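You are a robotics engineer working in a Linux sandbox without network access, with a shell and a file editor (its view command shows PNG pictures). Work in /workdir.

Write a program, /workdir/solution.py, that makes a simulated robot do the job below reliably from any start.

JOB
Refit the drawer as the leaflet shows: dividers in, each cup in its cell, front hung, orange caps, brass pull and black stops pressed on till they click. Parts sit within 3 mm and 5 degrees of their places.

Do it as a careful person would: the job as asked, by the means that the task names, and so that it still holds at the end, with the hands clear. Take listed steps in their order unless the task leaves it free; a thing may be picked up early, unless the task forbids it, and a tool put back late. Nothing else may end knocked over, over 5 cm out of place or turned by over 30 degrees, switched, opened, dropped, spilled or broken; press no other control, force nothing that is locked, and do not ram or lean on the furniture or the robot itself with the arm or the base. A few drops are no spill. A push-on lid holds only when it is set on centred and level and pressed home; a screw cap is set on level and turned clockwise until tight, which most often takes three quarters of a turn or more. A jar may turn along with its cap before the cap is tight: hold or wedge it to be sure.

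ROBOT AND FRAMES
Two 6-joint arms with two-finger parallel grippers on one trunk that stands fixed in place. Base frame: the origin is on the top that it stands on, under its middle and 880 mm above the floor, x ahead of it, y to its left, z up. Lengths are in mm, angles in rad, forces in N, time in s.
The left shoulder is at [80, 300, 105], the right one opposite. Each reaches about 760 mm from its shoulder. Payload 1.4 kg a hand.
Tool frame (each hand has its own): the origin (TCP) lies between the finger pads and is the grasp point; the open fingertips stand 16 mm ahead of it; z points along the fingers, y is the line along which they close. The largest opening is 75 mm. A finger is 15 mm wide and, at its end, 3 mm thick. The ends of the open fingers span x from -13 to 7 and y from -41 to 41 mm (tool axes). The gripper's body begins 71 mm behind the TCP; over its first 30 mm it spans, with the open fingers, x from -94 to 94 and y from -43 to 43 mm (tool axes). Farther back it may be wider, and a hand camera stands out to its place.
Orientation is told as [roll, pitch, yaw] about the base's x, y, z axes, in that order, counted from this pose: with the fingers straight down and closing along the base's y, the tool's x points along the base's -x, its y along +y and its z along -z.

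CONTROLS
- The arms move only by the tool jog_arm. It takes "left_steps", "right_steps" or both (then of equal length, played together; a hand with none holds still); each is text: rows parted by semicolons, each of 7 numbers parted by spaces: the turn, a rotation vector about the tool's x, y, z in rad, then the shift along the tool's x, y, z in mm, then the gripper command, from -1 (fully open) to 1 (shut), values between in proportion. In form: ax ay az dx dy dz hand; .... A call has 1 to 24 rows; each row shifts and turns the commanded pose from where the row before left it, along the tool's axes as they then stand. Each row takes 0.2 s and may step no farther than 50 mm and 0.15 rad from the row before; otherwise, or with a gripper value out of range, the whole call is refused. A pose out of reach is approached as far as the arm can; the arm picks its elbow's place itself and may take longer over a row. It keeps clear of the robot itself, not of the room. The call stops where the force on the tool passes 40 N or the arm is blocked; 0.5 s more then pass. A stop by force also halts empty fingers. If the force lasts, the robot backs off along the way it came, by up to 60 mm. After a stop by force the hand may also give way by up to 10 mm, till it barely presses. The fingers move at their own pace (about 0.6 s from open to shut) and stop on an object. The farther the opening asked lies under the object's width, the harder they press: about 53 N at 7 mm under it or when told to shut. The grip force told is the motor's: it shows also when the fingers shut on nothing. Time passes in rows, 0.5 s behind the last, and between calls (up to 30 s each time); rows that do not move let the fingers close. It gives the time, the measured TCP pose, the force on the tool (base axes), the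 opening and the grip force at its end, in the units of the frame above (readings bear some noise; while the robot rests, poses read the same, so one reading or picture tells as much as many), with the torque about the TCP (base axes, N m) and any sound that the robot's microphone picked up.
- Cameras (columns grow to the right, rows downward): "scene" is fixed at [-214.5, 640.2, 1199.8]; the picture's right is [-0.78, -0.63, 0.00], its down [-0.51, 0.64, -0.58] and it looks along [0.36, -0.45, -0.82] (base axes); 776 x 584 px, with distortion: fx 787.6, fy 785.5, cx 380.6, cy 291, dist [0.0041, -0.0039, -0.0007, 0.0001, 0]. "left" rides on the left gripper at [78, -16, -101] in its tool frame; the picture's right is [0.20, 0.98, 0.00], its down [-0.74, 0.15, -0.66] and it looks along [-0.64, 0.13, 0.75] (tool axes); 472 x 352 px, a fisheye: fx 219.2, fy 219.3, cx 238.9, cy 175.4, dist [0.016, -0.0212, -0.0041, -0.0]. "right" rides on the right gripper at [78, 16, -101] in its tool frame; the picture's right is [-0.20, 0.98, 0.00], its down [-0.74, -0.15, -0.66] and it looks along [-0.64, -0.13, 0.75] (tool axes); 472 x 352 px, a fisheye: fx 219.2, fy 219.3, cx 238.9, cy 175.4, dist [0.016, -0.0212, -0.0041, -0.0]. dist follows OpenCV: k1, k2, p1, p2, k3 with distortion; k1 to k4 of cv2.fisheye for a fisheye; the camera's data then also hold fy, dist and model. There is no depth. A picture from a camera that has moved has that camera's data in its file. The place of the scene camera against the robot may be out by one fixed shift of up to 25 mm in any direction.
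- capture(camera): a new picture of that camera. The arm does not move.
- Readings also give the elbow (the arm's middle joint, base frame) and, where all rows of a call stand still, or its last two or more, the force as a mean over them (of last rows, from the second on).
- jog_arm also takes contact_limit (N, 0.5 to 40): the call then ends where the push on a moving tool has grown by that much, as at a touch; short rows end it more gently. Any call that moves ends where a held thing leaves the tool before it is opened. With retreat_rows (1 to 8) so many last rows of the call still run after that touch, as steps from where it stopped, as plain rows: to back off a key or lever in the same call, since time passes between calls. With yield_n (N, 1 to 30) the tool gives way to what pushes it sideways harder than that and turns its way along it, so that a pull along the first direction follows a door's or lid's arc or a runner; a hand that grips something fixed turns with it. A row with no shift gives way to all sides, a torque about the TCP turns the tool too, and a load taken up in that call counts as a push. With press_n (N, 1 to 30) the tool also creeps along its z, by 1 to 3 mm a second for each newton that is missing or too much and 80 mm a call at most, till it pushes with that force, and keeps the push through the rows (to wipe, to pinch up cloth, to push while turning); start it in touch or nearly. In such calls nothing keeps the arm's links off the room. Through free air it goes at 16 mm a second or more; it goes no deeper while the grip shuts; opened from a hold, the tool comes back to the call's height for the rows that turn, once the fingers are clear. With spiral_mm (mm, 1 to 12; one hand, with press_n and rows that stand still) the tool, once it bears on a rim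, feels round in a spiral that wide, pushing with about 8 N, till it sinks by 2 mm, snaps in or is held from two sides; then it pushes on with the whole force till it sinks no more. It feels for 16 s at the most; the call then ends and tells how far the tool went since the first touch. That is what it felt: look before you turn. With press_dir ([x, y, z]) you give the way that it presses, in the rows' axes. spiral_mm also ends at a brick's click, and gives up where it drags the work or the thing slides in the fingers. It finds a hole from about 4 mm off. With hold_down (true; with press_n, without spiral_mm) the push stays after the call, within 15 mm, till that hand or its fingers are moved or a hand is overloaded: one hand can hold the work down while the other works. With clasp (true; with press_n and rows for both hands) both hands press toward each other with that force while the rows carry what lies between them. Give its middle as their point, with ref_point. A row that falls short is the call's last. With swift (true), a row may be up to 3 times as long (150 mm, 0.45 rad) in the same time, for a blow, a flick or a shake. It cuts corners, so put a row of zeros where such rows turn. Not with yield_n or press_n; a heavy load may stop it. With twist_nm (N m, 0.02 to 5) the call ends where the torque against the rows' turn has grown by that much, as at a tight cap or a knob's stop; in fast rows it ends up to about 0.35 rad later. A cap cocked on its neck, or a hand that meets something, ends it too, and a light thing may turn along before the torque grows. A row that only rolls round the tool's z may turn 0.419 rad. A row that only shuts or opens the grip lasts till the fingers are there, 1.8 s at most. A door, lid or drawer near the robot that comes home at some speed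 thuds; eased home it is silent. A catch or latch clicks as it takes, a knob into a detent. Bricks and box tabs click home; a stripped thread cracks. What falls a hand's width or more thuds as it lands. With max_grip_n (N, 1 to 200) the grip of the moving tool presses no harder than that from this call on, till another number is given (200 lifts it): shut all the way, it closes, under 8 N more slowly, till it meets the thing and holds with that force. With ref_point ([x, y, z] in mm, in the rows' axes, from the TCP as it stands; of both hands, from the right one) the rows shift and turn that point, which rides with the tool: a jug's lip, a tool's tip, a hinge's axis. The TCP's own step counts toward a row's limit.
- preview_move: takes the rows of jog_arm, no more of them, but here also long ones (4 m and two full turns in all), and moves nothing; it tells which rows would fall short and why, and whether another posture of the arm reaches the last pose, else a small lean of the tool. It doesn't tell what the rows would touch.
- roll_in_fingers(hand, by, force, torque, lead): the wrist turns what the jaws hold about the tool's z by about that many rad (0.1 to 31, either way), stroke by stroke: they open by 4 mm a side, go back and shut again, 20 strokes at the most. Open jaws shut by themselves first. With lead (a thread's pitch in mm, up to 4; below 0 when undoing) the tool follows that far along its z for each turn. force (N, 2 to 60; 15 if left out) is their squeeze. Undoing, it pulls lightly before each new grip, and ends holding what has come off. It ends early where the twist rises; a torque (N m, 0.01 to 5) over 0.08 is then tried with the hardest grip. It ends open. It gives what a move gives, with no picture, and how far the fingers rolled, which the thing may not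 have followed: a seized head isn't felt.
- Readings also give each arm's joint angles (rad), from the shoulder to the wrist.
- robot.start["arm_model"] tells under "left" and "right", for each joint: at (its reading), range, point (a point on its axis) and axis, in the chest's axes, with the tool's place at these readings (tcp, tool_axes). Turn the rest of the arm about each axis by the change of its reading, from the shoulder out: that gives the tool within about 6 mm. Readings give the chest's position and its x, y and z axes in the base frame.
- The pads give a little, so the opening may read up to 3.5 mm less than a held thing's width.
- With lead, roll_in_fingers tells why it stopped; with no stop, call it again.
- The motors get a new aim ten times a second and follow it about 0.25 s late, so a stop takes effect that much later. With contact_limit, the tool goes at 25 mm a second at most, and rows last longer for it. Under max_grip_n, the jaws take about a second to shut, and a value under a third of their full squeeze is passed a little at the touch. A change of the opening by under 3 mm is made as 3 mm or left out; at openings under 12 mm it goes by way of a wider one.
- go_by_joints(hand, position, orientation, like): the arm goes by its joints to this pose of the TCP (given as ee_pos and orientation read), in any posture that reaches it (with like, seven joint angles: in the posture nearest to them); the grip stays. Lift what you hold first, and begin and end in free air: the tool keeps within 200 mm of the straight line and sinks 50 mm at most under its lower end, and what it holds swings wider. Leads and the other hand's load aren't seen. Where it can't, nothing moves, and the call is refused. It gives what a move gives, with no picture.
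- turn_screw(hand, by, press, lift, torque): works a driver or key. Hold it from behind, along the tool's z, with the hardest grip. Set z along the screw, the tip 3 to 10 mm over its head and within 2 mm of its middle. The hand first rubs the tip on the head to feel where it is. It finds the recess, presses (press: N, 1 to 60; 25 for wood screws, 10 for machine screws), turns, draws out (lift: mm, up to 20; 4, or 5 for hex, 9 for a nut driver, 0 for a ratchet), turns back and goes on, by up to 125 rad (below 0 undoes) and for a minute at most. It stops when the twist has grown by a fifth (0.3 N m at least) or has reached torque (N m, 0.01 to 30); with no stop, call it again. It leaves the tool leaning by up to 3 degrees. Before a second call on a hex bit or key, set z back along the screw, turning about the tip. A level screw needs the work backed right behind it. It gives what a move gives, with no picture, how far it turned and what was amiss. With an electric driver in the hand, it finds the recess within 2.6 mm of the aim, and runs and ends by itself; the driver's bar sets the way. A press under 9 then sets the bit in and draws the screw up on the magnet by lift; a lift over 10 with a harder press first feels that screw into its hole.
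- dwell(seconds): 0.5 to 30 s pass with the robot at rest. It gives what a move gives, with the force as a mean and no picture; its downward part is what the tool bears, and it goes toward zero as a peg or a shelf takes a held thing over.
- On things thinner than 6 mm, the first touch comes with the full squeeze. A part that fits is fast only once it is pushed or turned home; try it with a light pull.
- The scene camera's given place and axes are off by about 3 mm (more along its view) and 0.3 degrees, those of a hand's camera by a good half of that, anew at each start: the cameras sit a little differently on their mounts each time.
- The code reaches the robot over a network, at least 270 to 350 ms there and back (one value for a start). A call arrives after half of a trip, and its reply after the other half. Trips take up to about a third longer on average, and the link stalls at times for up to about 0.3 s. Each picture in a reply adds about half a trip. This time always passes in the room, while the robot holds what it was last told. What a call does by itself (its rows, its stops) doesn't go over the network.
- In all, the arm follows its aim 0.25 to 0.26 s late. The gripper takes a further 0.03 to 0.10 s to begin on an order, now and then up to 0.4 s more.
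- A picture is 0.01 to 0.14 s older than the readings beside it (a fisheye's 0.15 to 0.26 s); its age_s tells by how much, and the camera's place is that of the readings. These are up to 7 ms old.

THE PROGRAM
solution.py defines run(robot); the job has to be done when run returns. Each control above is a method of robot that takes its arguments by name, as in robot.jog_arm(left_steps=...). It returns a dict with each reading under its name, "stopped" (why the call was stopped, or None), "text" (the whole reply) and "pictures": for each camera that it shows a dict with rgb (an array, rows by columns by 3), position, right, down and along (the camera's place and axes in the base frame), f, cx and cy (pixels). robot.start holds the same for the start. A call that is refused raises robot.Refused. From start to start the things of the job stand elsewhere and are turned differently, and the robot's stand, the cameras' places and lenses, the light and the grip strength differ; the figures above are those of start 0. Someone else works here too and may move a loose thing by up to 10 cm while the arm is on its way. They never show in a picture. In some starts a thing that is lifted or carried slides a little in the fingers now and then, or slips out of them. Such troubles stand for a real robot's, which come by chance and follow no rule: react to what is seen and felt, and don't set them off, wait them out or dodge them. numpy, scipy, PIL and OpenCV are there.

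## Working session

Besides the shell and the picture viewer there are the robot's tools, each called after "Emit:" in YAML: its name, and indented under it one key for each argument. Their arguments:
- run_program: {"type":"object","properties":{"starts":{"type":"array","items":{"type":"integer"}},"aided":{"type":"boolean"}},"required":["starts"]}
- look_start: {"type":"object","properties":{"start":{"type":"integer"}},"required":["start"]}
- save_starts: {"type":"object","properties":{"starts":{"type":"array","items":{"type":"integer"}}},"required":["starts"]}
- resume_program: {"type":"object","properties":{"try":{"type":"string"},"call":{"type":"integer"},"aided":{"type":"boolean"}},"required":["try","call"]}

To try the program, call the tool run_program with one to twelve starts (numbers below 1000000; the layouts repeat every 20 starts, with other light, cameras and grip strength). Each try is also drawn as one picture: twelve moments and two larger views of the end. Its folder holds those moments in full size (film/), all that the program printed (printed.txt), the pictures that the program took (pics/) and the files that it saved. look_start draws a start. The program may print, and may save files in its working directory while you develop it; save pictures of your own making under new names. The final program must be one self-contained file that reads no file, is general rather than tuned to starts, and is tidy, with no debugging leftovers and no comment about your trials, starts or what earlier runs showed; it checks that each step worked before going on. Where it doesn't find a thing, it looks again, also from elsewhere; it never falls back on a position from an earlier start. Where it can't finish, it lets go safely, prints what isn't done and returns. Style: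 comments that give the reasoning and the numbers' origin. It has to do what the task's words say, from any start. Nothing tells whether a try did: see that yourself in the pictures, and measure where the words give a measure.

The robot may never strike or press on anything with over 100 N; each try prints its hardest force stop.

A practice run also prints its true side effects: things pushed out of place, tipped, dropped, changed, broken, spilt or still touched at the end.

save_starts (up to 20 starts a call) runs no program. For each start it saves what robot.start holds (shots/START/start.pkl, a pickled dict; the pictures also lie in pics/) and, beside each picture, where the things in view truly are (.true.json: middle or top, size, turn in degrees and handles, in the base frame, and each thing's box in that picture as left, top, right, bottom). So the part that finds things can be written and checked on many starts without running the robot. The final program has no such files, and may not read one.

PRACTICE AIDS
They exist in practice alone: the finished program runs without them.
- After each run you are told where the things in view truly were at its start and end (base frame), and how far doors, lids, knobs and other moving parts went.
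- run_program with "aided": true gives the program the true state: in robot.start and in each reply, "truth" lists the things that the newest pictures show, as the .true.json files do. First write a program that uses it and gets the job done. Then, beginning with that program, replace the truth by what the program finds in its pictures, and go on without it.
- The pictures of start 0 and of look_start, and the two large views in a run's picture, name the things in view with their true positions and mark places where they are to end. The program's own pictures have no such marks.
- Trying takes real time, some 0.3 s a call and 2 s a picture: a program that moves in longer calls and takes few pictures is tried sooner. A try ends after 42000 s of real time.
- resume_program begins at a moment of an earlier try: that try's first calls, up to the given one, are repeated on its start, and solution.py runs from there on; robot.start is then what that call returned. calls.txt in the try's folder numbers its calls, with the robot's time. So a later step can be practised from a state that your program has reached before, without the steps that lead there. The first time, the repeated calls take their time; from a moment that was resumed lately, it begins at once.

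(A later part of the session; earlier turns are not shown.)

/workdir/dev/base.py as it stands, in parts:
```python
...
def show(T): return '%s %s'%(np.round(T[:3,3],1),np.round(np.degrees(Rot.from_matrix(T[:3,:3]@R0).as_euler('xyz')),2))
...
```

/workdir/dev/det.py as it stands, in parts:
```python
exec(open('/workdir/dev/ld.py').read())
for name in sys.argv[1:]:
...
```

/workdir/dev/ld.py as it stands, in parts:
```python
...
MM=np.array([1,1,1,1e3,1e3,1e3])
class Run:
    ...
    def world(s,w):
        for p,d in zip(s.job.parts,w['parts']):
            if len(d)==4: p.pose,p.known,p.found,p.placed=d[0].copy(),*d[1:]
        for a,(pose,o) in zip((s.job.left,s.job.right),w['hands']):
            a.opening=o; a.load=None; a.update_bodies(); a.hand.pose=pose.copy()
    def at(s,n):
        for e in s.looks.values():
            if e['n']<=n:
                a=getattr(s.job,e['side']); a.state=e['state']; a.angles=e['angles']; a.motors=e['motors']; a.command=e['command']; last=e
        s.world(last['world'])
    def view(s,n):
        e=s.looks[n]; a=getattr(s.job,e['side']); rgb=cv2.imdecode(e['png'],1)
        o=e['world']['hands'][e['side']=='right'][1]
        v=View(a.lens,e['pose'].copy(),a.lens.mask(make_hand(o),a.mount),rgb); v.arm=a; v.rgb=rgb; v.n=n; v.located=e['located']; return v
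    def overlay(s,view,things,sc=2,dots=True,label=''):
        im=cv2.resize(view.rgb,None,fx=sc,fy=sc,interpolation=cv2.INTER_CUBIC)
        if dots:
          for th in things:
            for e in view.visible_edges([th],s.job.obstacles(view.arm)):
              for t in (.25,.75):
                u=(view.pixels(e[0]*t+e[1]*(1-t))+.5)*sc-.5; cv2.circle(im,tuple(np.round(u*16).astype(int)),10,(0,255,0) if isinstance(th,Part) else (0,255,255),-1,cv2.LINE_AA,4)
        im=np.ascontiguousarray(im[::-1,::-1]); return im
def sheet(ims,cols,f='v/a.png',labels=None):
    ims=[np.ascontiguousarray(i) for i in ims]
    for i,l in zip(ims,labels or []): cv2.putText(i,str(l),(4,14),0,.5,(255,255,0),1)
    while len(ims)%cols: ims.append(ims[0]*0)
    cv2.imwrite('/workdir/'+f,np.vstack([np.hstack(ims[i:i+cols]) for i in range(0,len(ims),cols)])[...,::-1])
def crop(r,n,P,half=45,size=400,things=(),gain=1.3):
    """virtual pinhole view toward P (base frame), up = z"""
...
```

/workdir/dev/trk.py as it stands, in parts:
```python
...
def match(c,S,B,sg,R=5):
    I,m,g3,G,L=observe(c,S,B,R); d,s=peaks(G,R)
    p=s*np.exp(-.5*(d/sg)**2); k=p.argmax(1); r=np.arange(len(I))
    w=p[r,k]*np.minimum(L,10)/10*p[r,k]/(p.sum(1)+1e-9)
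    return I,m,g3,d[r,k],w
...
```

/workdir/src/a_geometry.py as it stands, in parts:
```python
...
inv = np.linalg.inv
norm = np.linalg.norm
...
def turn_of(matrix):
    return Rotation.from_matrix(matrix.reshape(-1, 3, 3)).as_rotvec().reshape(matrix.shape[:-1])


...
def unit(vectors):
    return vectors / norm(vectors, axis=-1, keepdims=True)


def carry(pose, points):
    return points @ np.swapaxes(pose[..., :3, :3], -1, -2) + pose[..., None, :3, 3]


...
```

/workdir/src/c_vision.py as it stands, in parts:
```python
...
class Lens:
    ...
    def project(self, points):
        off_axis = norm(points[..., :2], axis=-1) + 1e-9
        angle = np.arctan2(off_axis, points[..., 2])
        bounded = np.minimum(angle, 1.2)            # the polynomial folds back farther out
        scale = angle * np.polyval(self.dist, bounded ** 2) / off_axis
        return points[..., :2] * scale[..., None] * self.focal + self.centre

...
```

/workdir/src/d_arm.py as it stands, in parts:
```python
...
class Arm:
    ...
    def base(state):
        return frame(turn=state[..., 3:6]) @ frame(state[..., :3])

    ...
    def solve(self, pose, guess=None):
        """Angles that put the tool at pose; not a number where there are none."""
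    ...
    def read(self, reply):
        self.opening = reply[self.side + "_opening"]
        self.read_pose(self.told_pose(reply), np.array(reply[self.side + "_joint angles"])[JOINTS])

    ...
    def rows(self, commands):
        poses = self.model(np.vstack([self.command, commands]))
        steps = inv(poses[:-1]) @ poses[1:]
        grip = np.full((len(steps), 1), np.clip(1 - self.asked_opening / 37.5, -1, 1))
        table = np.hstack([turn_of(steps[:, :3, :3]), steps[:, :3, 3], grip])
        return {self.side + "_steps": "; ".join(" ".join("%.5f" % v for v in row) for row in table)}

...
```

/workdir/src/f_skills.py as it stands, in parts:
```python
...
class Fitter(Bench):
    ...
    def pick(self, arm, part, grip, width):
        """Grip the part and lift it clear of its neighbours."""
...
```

```bash
cd /workdir && cat > dev/brief.py <<'E'
# one line per step
import sys,re,glob
for d in sorted(glob.glob('runs/%s*'%sys.argv[1])):
    try: t=open(d+'/out.txt').read()
    except: continue
    print('##',d[5:])
    for blk in re.split(r'(?=\[\d+ \d+s\] === STEP)',t)[1:]:
        m=re.match(r'\[(\d+) (\d+)s\] === STEP (\d+)',blk); 
        if m[3]=='0' and 'SETBACK' not in blk: continue
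        g=re.findall(r'grip (l|r)\w+ (.*?) pick.*(final|RELAY)',blk)
        ev=[]
        for l in blk.split('\n'):
            w=l.split('] ',1)[-1].strip()
            if w.startswith('SINK'): ev.append('ok' if 'True' in w else 'NO')
            elif w.startswith('STIR'): ev.append('stir')
            elif w.startswith('SETBACK'): ev.append('{'+w[8:60]+'}')
            elif w.startswith('FIND'): ev.append('FIND')
            elif 'heard' in w: ev.append('<'+w.split('heard:')[1][:25]+'>')
            elif w.startswith('TAMP'): ev.append('tamp')
            elif w.startswith('CHECK'): ev.append(w[5:40])
            elif w.startswith('Traceback'): ev.append('EXC')
        print(' %2s @%s %s %s | %s'%(m[3],m[1],g[0][1] if g else '',''.join(a+('' if c=='final' else '>') for a,b,c in g),' '.join(ev)))
E
python3 dev/brief.py 019_start4[45]; awk '/STEP 8/{f=1} f' runs/019_start44/out.txt | cut -c1-200 | grep -v "^  File\|~~~\|\^^" | head -60
```

```text
## 019_start44
  1 @50 long divider l | ok
  2 @87 long divider l | ok
  3 @127 short divider l>rr | {the right arm stopped: no reach} ok
  4 @207 short divider l | ok
  5 @245 short divider l | ok
  6 @283 short divider l | ok
  7 @321 blue cup r | stir ok
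  8 @363 red cup r>l | stir NO stir NO stir NO stir NO stir NO stir NO {the red cup does not go in} EXC
## 019_start45
  1 @50 long divider l | stir stir NO ok
  2 @107 long divider l | ok
  3 @142 short divider l | ok
  4 @184 short divider l | stir NO ok
  5 @246 short divider l | ok
  6 @283 short divider l | ok
  7 @317 blue cup r | stir ok
  8 @356 red cup r | ok
  9 @393 yellow cup r | ok
 10 @426 white cup r | ok
 11 @462 front r>rl | ok {the right arm stopped: no reach} ok
 12 @550 orange cap r | stir ok ok < snap> stir NO stir NO stir NO stir NO {the orange cap does not go in} EXC
[363 774s] === STEP 8 real 1175
[364 774s] route l to [290.5 301.6 160. ] [-0.3 -6.3 -0.1] ok
[366 779s] route r to [ 293.6 -303.3  157.5] [ 0.1 -5.7  0. ] ok
[368 783s] grip right red cup pick [ 313.3 -309.5   73.2] [ 0.3 -9.   0. ] w 52 place [ 69.5 -35.4  56.9] [ 0.  -8.6 45.1] RELAY
[368 783s] PICK red cup
[369 796s]  opening r 72 -> 71.8
[370 796s]  route r to [ 313.3 -309.5  104.3] [ 0.3 -9.   0. ] ok
[373 802s]  look r [0.57] 1 innov [ 0.37 -0.14 -0.43  2.16  0.03  2.09]
[373 802s]  search red cup 1 fit 0.58 moved [-0.12  0.19  0.1   2.25  3.81 -3.27] at [ 315.1 -309.    16.4] [ 0.4 -0.2 -0.1]
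[376 810s]  opening r 0 -> 51.9
[377 814s] SET_DOWN
[378 814s]  route r to [ 70.2 -34.7 130.7] [-0.  -8.6 45.1] ok
[381 823s]  look r [0.5] 1 innov [-0.11  0.07  0.06  1.9  -0.21 -1.89]
[381 823s]  measure red cup 1 fit 0.46 moved [ -2.17  -3.01  -1.25 -69.94  81.5    0.83] at [ 70.5 -36.1  19.3] [ 0.6  5.9 45.1]
[382 828s]  follow r push 0 err [ 0 -8 -7 13  8 -3] xyz [ 1.3 -0.7  3.6  0.9 -8.7  1.6] z -1.3
[382 828s]  RELEASE
[384 831s]   opening r 61 -> 60.5
[386 834s]  look r [0.56] 1 innov [ 0.17 -0.38 -0.04 -2.09 -1.91  0.77]
[386 834s]  measure red cup 1 fit 0.50 moved [-0.67 -1.39  0.25  1.67 -0.82 -0.04] at [ 71.7 -36.4   0.3] [ 0.  -0.1 45.2]
[387 834s] route r to [ 293.5 -303.3  157.5] [ 0.1 -5.7  0.1] ok
[389 840s] grip left red cup pick [ 69.5 -34.4  56.8] [  0.1 -17.2 -44.9] w 60 place [297.   63.   86.6] [  0.  -17.2 -90. ] final
[389 840s] PICK red cup
[390 842s]  opening l 75 -> 74.5
[391 842s]  route l to [ 69.5 -34.4  88.3] [  0.1 -17.2 -44.9] ok
[395 853s]  look l [0.44] 1 innov [-0.08  0.07 -0.63  2.1  -1.85 -0.18]
[395 853s]  search red cup 1 fit 0.34 moved [ 0.84 -0.83 -0.39 -2.08 -1.57 -0.07] at [ 72.5 -37.2  -0.1] [-0.1 -0.1 45.2]
[398 862s]  opening l 0 -> 59.7
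[399 865s] INSERT
[400 865s]  route l to [297.   62.8 169. ] [  0.  -17.2 -90. ] ok
[402 871s]  look l [0.52] 1 innov [ 0.24 -0.04  0.04 -1.53 -2.29 -0.24]
[402 871s]  search red cup 1 fit 0.31 moved [ -0.54   0.25  -6.98 -20.74   6.41   0.33] at [296.4  60.2 104.4] [-0.9  0.2  0.1]
[403 873s]  opening r 0 -> 0.0
[404 873s]  route r to [116.5 -37.5 139.9] [  0.  -25.6 111.3] ok
[407 883s]  look r [0.62] 1 innov [-0.37  0.76 -0.08  1.47 -0.62 -3.15]
[407 883s]  ALIGN
[409 887s]   look l [0.49] 1 innov [ 0.1   0.01 -0.15  1.79  0.3  -0.3 ]
[410 887s]   look r [0.6] 1 innov [ 0.   -0.11 -0.3  -1.78  0.6  -1.31]
[410 887s]   measure red cup 2 fit 0.20 moved [-0.15  3.12  0.45 35.27  1.81  2.26] at [296.3  62.1  93.3] [ 2.1 -0.1  0. ]
[410 887s]   search red cup 2 fit 0.31 moved [ 0.56 -5.91 14.5  78.31 -0.92 -2.87] at [296.8  56.2 107.8] [ 6.6 -0.1 -0.1]
[412 892s]   look l [0.5] 1 innov [-0.22 -0.26  0.12 -0.06 -1.41 -0.51]
[413 892s]   look r [0.6] 1 innov [ 0.06 -0.24 -0.42 -2.2  -0.16 -1.12]
[413 892s]   measure red cup 2 fit 0.26 moved [  0.6   -0.75  -0.84 -30.76   0.19   0.15] at [296.8  59.4  88.8] [-1.4  0.4  0.2]
[413 892s]   search red cup 2 fit 0.30 moved [-0.53  2.81  1.39 41.72 -2.09  5.31] at [296.2  62.2  90.2] [1.  0.3 0.5]
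[415 897s]   look l [0.51] 1 innov [ 0.1   0.04  0.05  1.21 -1.12  0.91]
[416 897s]   look r [0.6] 1 innov [ 0.1  -0.16 -0.19 -1.62  0.04 -1.39]
[416 897s]   measure red cup 2 fit 0.25 moved [-0.74  0.03 -0.21  2.55 -2.08  1.13] at [298.   60.7  90.1] [ 0.3 -0.3  0.1]
[416 897s]   search red cup 2 fit 0.28 moved [ 0.11 -7.93 -3.41  3.42  0.07 -1.95] at [298.1  52.8  86.7] [ 0.5 -0.3 -0. ]
[418 902s]   look l [0.49] 1 innov [ 0.05  0.13  0.05  0.31 -0.9   0.37]
[419 902s]   look r [0.6] 1 innov [ 0.07 -0.19 -0.17 -1.64  0.12 -1.58]
[419 902s]   measure red cup 2 fit 0.25 moved [  0.45   2.23   1.08 -22.78   1.83  -0.68] at [297.3  61.9  92.2] [-1.2  0.1  0. ]
[419 902s]   search red cup 2 fit 0.27 moved [-0.05 -0.13  0.12 -5.76  0.55  0.12] at [297.2  61.8  92.3] [-1.5  0.1  0. ]
[420 908s]   follow l push 0 err [-3  0 -1  2  3 -6] xyz [ 0.8  1.2 -0.   3.2 -2.2 -2.5] z 77.7
[421 911s]   follow l push 1.5 err [1 1 5 0 2 7] xyz [-1.2  0.9 -1.7  5.7  5.8  6.1] z 62.1
[422 914s]   follow l push 1.5 err [ 0 -4 -6 32 11 -1] xyz [-3.6  5.2  1.6 22.6 10.2  2.2] z 49.7
[423 917s]   follow l push 1.5 err [ -3 -25 -19  50  13  -1] xyz [-3.1  6.5 11.4 13.  -3.3  5.5] z 47.9
[423 917s]   STIR
[425 925s]    follow l push 2 err [ -2 -13  -3  26  26   2] xyz [-0.9  7.1  3.7 25.5 -7.5 10.5] z 48.7
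[425 925s]  SINK False offset [-0.4   8.43 18.68] [17.79 19.11 18.25 19.58]
[427 929s]  ALIGN
[429 932s]   look l [0.5] 1 innov [-0.02  0.21 -0.29  2.15 -0.46 -0.62]
```

```bash
cd /workdir && awk '/STEP 11/{f=1} /STEP 12/{f=0} f' runs/019_start45/out.txt | cut -c1-190 | grep -v " look \|opening"; awk '/STEP 3/{f=1} /STEP 4/{f=0} f' runs/019_start44/out.txt | cut -c1-190 | grep  "grip\|route\|<"
```

```text
[462 944s] === STEP 11 real 1482
[463 944s] route l to [296.3 295.2 157.8] [-0.1 -6.5 -0.1] ok
[465 949s] route r to [ 297.8 -296.   156.6] [ 0.2 -6.   0.1] ok
[467 953s] grip right front pick [ 340.1 -411.    94.6] [0.  0.2 0. ] w 18 place [ 331.5 -367.4   94. ] [  0.   -0.  -95.1] RELAY
[467 953s] PICK front
[469 967s]  route r to [ 340.1 -411.   137.6] [0.  0.2 0. ] ok
[472 973s]  search front 1 fit 0.50 moved [-0.32  0.11  0.22 -5.72  2.88  6.47] at [ 339.5 -410.9   16.8] [ 0.4  0.3 90.4]
[476 984s] SET_DOWN
[477 984s]  route r to [ 331.5 -367.3  139.3] [ -0.    0.2 -95.1] ok
[480 991s]  measure front 1 fit 0.51 moved [ 0.46 -1.47 -1.52  3.45 -8.67  0.9 ] at [ 333.9 -370.4   35.5] [-0.  -0.9 -5.2]
[481 996s]  follow r push 0 err [ -1  -2 -15  16   1   1] xyz [-0.1 -0.5  4.1 -1.2  0.2 -2.2] z 15.1
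[481 996s]  RELEASE
[485 1001s]  measure front 1 fit 0.49 moved [-1.06  0.17 -0.03 -1.25  1.83 -2.95] at [ 330.3 -367.8   16. ] [-0.1  0.1 -5.4]
[486 1001s] route r to [ 296.7 -296.5  156.7] [ 0.2 -5.8  0.1] ok
[488 1008s] grip right front pick [ 330.4 -367.7   94. ] [ 0.1  0.1 84.6] w 18 place [176.   0. 107.] [ 0. -0. 90.] final
[488 1008s] PICK front
[490 1010s]  route r to [ 330.4 -367.7  137. ] [ 0.1  0.1 84.6] ok
[493 1017s]  search front 1 fit 0.54 moved [0.25 2.59 0.6  2.83 0.95 3.17] at [ 330.5 -365.2   16.6] [ 0.1  0.2 -5.2]
[497 1028s] INSERT
[498 1028s]  route r to [154.   -0.2 135.5] [ 0.  0. 90.] ok
[500 1036s]  search front 1 fit 0.50 moved [ 0.24  3.35 -2.48  7.26  4.86  0.62] at [152.3   7.1  56.3] [ 1.3  0.7 -0.3]
[502 1038s]  route l to [321.3  74.3 136.9] [  0.   -4.5 -93.7] ok
[504 1044s]  ALIGN
[507 1048s]   measure front 2 fit 0.44 moved [ -0.21  -4.74   2.95 -14.92  -3.51   0.48] at [169.6  -5.9  49.5] [-0.9  0.2  0.1]
[510 1052s]   measure front 2 fit 0.42 moved [-0.07 -0.59  0.28 -1.97 -0.15  1.  ] at [171.7  -0.1  49.5] [ 0.2 -0.  -0.1]
[511 1058s]   follow r push 0 err [ 5 -2 -8 14 -5  3] xyz [-2.9 -0.8  2.8 -2.4  5.5  2.7] z 38.0
[512 1061s]   follow r push 1.5 err [ 0  0  2  1 -5 -3] xyz [-0.8 -0.7 -0.6 -2.7  5.6  2.7] z 28.4
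[512 1061s]  SINK True offset [-1.21 -0.85 -0.6 ] [-0.07 -1.03 -0.17 -1.13]
[512 1061s]  RELEASE
[515 1066s]      <jog_arm> None right hand out of reach, approached as far as the arm can: row 6 (row 6: the arm would meet the other arm; short by 4.0 mm and 0.0 rad)
[515 1066s] SETBACK the right arm stopped: no reach
[516 1066s] route l to [294.9 295.1 158.5] [ 0.  -6.4 -0.1] ok
[518 1071s] route r to [ 298.1 -295.2  155.4] [ 0.4 -6.   0. ] ok
[521 1077s] grip left front pick [175.2  -0.6 106.4] [ -0.3  -8.7 -89.8] w 18 place [176.   0. 107.] [  0.   -8.6 -90. ] final
[521 1077s] PICK front
[523 1079s]  route l to [175.2  -0.6 149.4] [ -0.3  -8.7 -89.8] ok
[526 1086s]  search front 1 fit 0.48 moved [ 0.   -3.83 -0.07  0.8   1.65 -7.32] at [174.8  -4.7  28.3] [-0.1  0.4 -0.3]
[530 1097s] INSERT
[531 1097s]  route l to [154.   -0.3 138.5] [ -0.   -8.9 -90. ] ok
[533 1099s]  search front 1 fit 0.49 moved [-0.45  1.04 -1.29 -8.48  4.72 -0.78] at [154.4   1.2  58. ] [-0.   0.4  0.1]
[535 1102s]  route r to [ 307.8 -118.1  154.3] [  0.  -10.1  94.9] ok
[537 1108s]  ALIGN
[540 1111s]   measure front 2 fit 0.45 moved [-0.46  3.03  2.09 12.25 -1.69 -2.06] at [171.2   1.6  52.4] [ 0.5 -0.1 -0.3]
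[543 1115s]   measure front 2 fit 0.47 moved [-0.09  0.21 -0.1  -0.27  1.26 -0.12] at [172.8  -0.9  47.5] [-0.2  0.2 -0.2]
[544 1122s]   follow l push 0 err [  0  -2   1   3 -15  -3] xyz [-2.6  0.   0.3 -2.9 14.5 -4.9] z 35.5
[545 1124s]   follow l push 1.5 err [-1  2 -1  5 -9 -5] xyz [-1.1  0.7 -0.5  4.   9.9 -5.2] z 28.5
[545 1124s]  SINK True offset [-1.89  1.03 -0.47] [-1.09  0.34 -1.27  0.16]
[545 1124s]  RELEASE
[550 1129s]  measure front 2 fit 0.46 moved [  0.86   0.11   0.14  -1.24 -12.45   4.84] at [175.    1.1  28.7] [ 0.2 -0.1 -0. ]
[128 279s] route l to [291.3 302.1 160.8] [-0.1 -6.2 -0.2] ok
[130 286s] route r to [ 293.8 -303.2  158. ] [-0.  -5.7  0.1] ok
[132 292s] grip left short divider pick [284.9 334.3  42.3] [ 0.1 -9.9 -0.1] w 6 place [ 72.  -22.4  27. ] [  0.  -10.3 -54.8] RELAY
[134 305s]  route l to [284.9 334.3  87.3] [ 0.1 -9.9 -0.1] ok
[146 331s]  route l to [ 71.6 -21.9  84.6] [ -0.  -10.3 -54.8] ok
[155 352s] route l to [291.3 302.7 160.1] [ 0.1 -6.2 -0.1] ok
[158 361s] grip right short divider pick [ 79.7 -21.8  27. ] [  0.  -10.3 125. ] w 6 place [297. -90.  57.] [  0.  -10.3  -0. ] final
[160 363s]  route r to [ 79.7 -21.8  72. ] [  0.  -10.3 125. ] ok
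[165 379s]     <jog_arm> None right hand out of reach, approached as far as the arm can: row 10 (row 10: the arm would meet the robot's body; short by 5.0 mm and 0.0 rad)
[167 382s] route r to [ 294.1 -303.2  158.4] [-0.  -5.8  0.2] ok
[171 391s]    <preview_move> None right hand would fall short: row 2 (row 2: the arm would meet the robot's body; short by 11.0 mm and 0.0 rad; another posture of the arm reaches the last po
[172 391s]    <preview_move> None right hand would fall short: row 2 (row 2: the arm would meet the robot's body; short by 4.0 mm and 0.0 rad; another posture of the arm reaches the last pos
[173 391s] grip right short divider pick [ 81.5 -23.5  26.7] [ -0.1 -20.  124.9] w 6 place [297. -90.  57.] [  0.  -20.1  -0. ] final
[175 394s]  route r to [ 81.5 -23.5  71.7] [ -0.1 -20.  124.9] ok
[184 417s]  route r to [297.1 -90.  147.5] [ -0.  -23.7  -0. ] ok
[189 428s]  route l to [320.9  69.6 123.9] [  0.  -35.8 -48. ] ok
```

```bash
cd /workdir && cat > dev/show.py <<'E'
# python3 dev/show.py RUN n1 n2 ... : the looks with the model after the measure that used them
exec(open('/workdir/dev/ld.py').read())
r=Run(sys.argv[1]); ims=[]; ns=[int(a) for a in sys.argv[2:] if a[0]!='-']
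for n in ns:
    ms=[e for e in r.log if e['k']=='measure' and n in e['views']]
    r.world((ms[-1] if ms else r.looks[n])['world']); v=r.view(n)
    if '-c' in sys.argv:
        p=r.job.parts[ms[-1]['part']]; P=carry(p.pose,p.size[None]*(0,0,.5))[0]+(297,0,0); h=max(22,min(p.size.max()*.85,120))
        ims+=[crop(r,n,P,h,300),crop(r,n,P,h,300,[p])]
    else: ims.append(r.overlay(v,([r.job.parts[ms[-1]['part']]] if ms else [])+(r.job.fixed[:1] if '-d' in sys.argv else []),sc=1.35))
sheet(ims,4 if '-c' in sys.argv else 2,labels=np.repeat(ns,2) if '-c' in sys.argv else ns) if False else sheet(ims,4 if '-c' in sys.argv else 2,labels=list(np.repeat(ns,2)) if '-c' in sys.argv else ns)
E
python3 dev/show.py 019_start44 395 402 418 419
```

```text
(no output)
```

View /workdir/v/a.png

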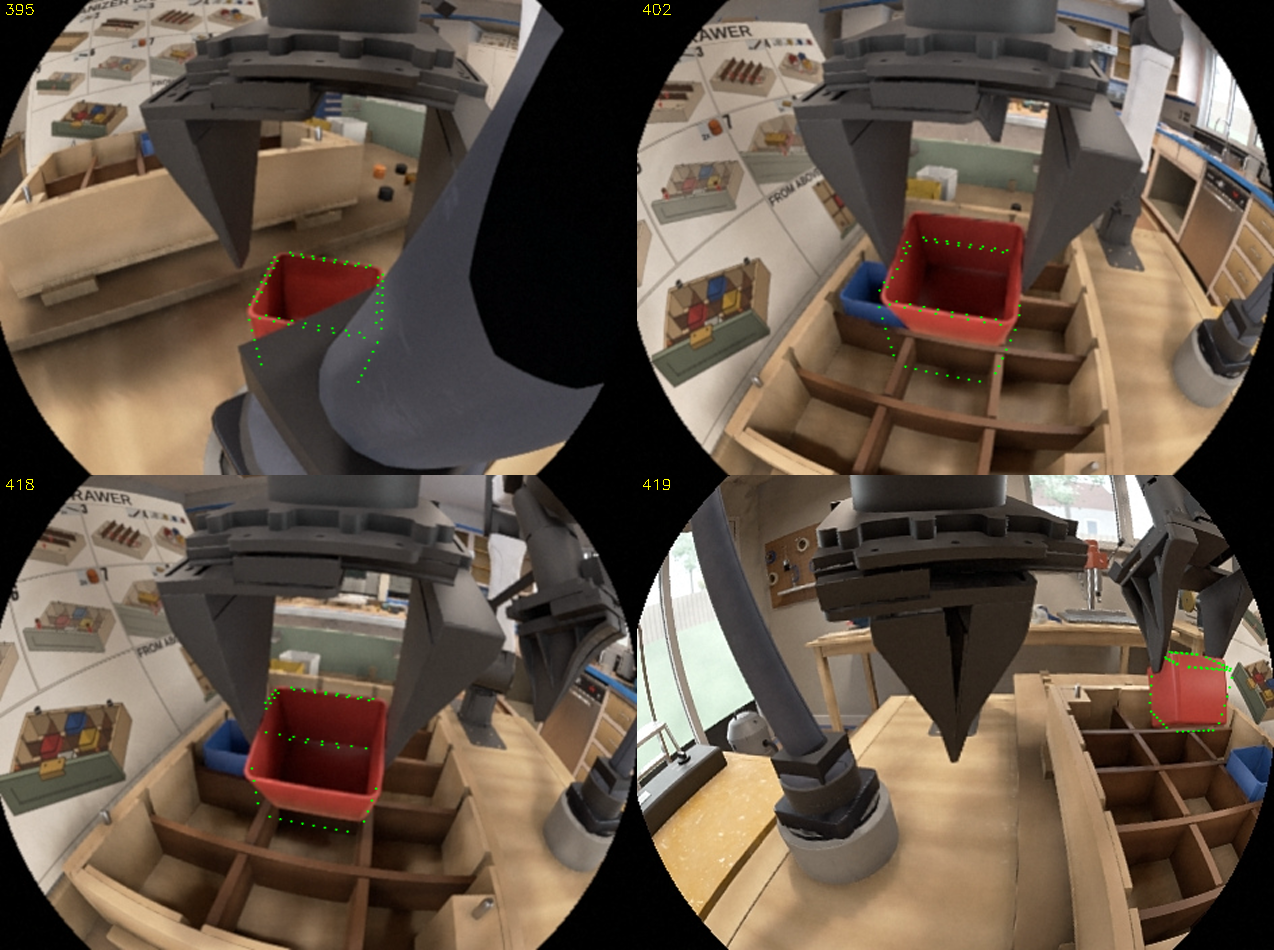

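```bash
cd /workdir && cat > dev/inhand.py <<'E'
# in-hand pose changes per carry (hand axes)
exec(open('/workdir/dev/ld.py').read())
for d in sorted(glob.glob('/workdir/runs/%s*'%sys.argv[1])):
    try: r=Run(d.split('/')[-1])
    except Exception as e: continue
    print('##',d[-7:]); cur=None; rows=[]
    for e in r.log:
        if e['k']!='measure': continue
        lk=[r.looks[n] for n in e['views'] if n in r.looks and r.looks[n]['load']]
        if not lk: cur=None; continue
        H=e['world']['hands'][lk[0]['side']=='right'][0]
        if cur is None or cur[0]!=e['part']: cur=[e['part'],inv(H)@e['before'],e['n'],[],[]]; rows.append(cur)
        P=inv(H)@e['after']; D=P@inv(cur[1]); g=np.r_[D[:3,3],turn_of(D[:3,:3])]; cur[3].append(g); cur[4].append(e['fit'])
    for p,_,n,g,f in rows: print('%-14s@%d first'%(r.job.parts[p].name,n),np.round(g[0]*MM).astype(int),'last',np.round(g[-1]*MM).astype(int),'fit %.2f..%.2f'%(min(f),max(f)),len(f))
E
python3 dev/inhand.py 019; python3 - <<'E'
import cv2,numpy as np,glob
ims=[cv2.resize(cv2.imread('/workdir/shots/%d/pics/000_scene.png'%i) if glob.glob('/workdir/shots/%d/pics/000_scene.png'%i) else cv2.imread(glob.glob('/workdir/shots/%d/pics/*scene.png'%i)[0]),(388,292)) for i in (1,2,3,4,5,6)]
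cv2.imwrite('/workdir/v/a.png',np.vstack([np.hstack(ims[:3]),np.hstack(ims[3:])]))
E
```

```text
## start44
long divider  @64 first [ 0  0 -1 -1 -6  1] last [ 0  0  0 -1 -3  0] fit 0.42..0.55 4
long divider  @105 first [ 0  0 -2 -5  6  3] last [ 0  0 -1 -5  7  4] fit 0.48..0.60 3
short divider @149 first [-4  0 -2  2 79  9] last [-4  0 -2  2 79  9] fit 0.45..0.45 1
short divider @187 first [-1  0  2 -6  1 -2] last [ 1  0 -2 -1  3  7] fit 0.50..0.55 3
short divider @224 first [-1  0  0  3  1  0] last [ 2  0 -3 -1 -1  7] fit 0.47..0.58 3
short divider @262 first [-1  0  1  2 15  2] last [ 0  0 -1  5  6  5] fit 0.48..0.53 3
short divider @300 first [-2  0  3  1 15  4] last [-2  0  1  0  4  3] fit 0.49..0.56 3
blue cup      @338 first [-1  0  1  1 39 -1] last [-1  1  0  0 38  2] fit 0.54..0.59 4
red cup       @381 first [ -2  -1   2  -8 107   1] last [ -2  -1   2  -8 107   1] fit 0.46..0.46 1
red cup       @402 first [  3   0   6   6 -21  -2] last [-36   4  -1  37 457  20] fit 0.20..0.35 33
## start45
long divider  @64 first [ -1   0  -1  -2 -11   1] last [-2  0  0 -6 25 -2] fit 0.42..0.49 6
long divider  @125 first [-1  0  0 -3 -8  1] last [-1  0 -1 -2 -7  1] fit 0.50..0.53 2
short divider @160 first [ 0  0  0  6 15  0] last [ 0  0 -1  6 -4  0] fit 0.48..0.53 4
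short divider @201 first [-3  0  2 -4 26 -4] last [ 0  0 -1  4 -3  0] fit 0.43..0.52 9
short divider @263 first [-1  0  0  2 -3  0] last [-1  0  0  4  2  0] fit 0.47..0.56 3
short divider @300 first [ -1   0  -2   2 -24   2] last [  0   0  -1   3 -10   2] fit 0.40..0.53 2
blue cup      @334 first [-2  0  1  0 37  0] last [-2  1  0 -2 35  3] fit 0.53..0.61 3
red cup       @373 first [-1  0 -1  0 17  0] last [-1  1 -1  2 19  5] fit 0.54..0.58 3
yellow cup    @410 first [-1  1 -3  3 33  0] last [-2  1 -2  0 21 -1] fit 0.51..0.55 2
white cup     @443 first [-2 -1  1 -9 36 -7] last [-1  1 -1 -5 36  2] fit 0.48..0.51 3
front         @480 first [-2  0  2 -8  4 -1] last [-2  0  2 -8  4 -1] fit 0.51..0.51 1
front         @500 first [-3 -1  3 -5 -7 -1] last [ 1  0 -1 -1 10 -2] fit 0.42..0.50 3
front         @533 first [ 2  0  1  5 -8  0] last [ 4 -1 -1  5  4  2] fit 0.45..0.49 3
orange cap    @568 first [ -2   0   0  -5 127  -3] last [  4   1  -8 -29  81  -2] fit 0.33..0.60 26
## start46
long divider  @64 first [  3   0  -4  -2 -64   1] last [  7   1   1   1 -14   3] fit 0.36..0.59 5
long divider  @109 first [-1  1 -2  1  0  1] last [-1  1 -2  2  0 -1] fit 0.42..0.56 3
short divider @149 first [-1  1  1 -2 -7  3] last [-1  1  1 -2 -7  3] fit 0.41..0.41 1
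## start47
long divider  @63 first [ -1   0  -1   3 -43   6] last [ 0  0 -1 -8 -6 -2] fit 0.40..0.52 8
long divider  @124 first [ -1   0  -2   1 -21   4] last [ 0  0  0 -1 -3  1] fit 0.43..0.52 4
short divider @171 first [-1  0  1 -4  1  2] last [-1  0  1 -4  1  2] fit 0.35..0.35 1
```

View /workdir/v/a.png

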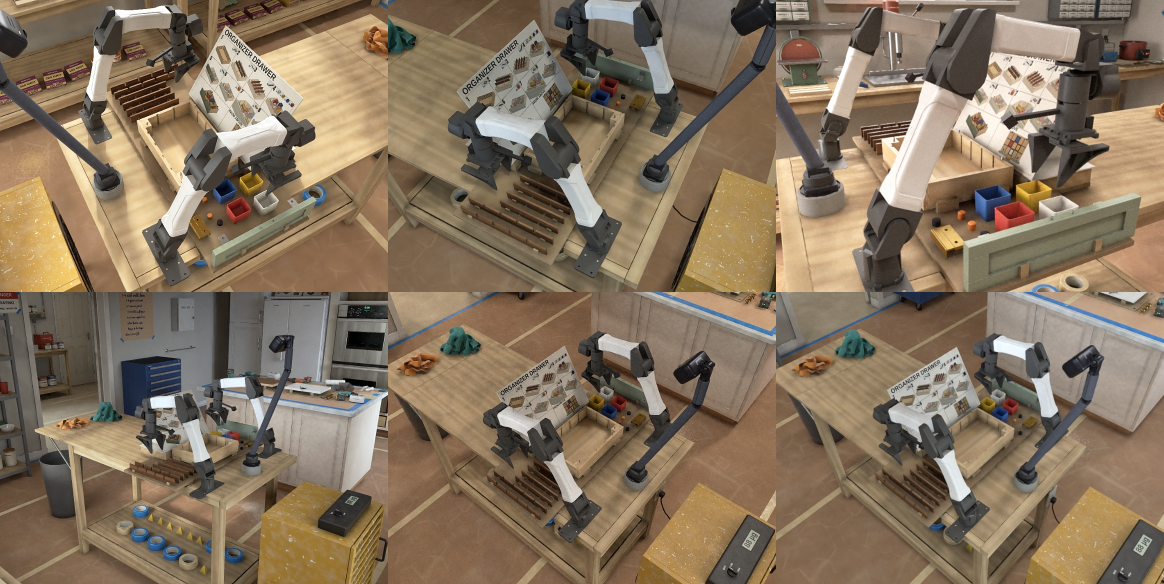

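```bash
cd /workdir && python3 - <<'E'
exec(open('/workdir/dev/ld.py').read())
r=Run('019_start44')
def ray(n,u,v):
    vw=r.view(n); u=(638-u)/1.35-.5; v=(475-v)/1.35-.5
    g=np.stack(np.meshgrid(np.linspace(-2.5,2.5,1500),np.linspace(-2,2,1200)),-1).reshape(-1,2); P=np.c_[g,np.ones(len(g))]
    d=P[norm(vw.lens.project(P)-(u,v),axis=1).argmin()]; return vw.pose[:3,3],unit(vw.pose[:3,:3]@d)
def tri(rs):
    A=sum(np.eye(3)-np.outer(d,d) for o,d in rs); b=sum((np.eye(3)-np.outer(d,d))@o for o,d in rs); return np.linalg.solve(A,b)
r.at(419)
B=inv(r.job.right.base(r.job.right.state))
for nm,pts in dict(base=[(419,835-637,835-475),(418,590,825-475)],neck=[(419,812-637,750-475),(418,622,735-475)]).items():
    print(nm,carry(B,tri([ray(*p) for p in pts])[None]))
o,d=ray(419,722-637,500-475); print(carry(B,np.array([o+d*t for t in (100,150,200)])))
E
```

```text
base [[ 4.36 -4.87 20.09]]
neck [[ 26.28 -14.72 122.98]]
[[ 84.12 -92.81 237.31]
 [ 48.12 -64.91 257.91]
 [ 12.11 -37.   278.51]]
```

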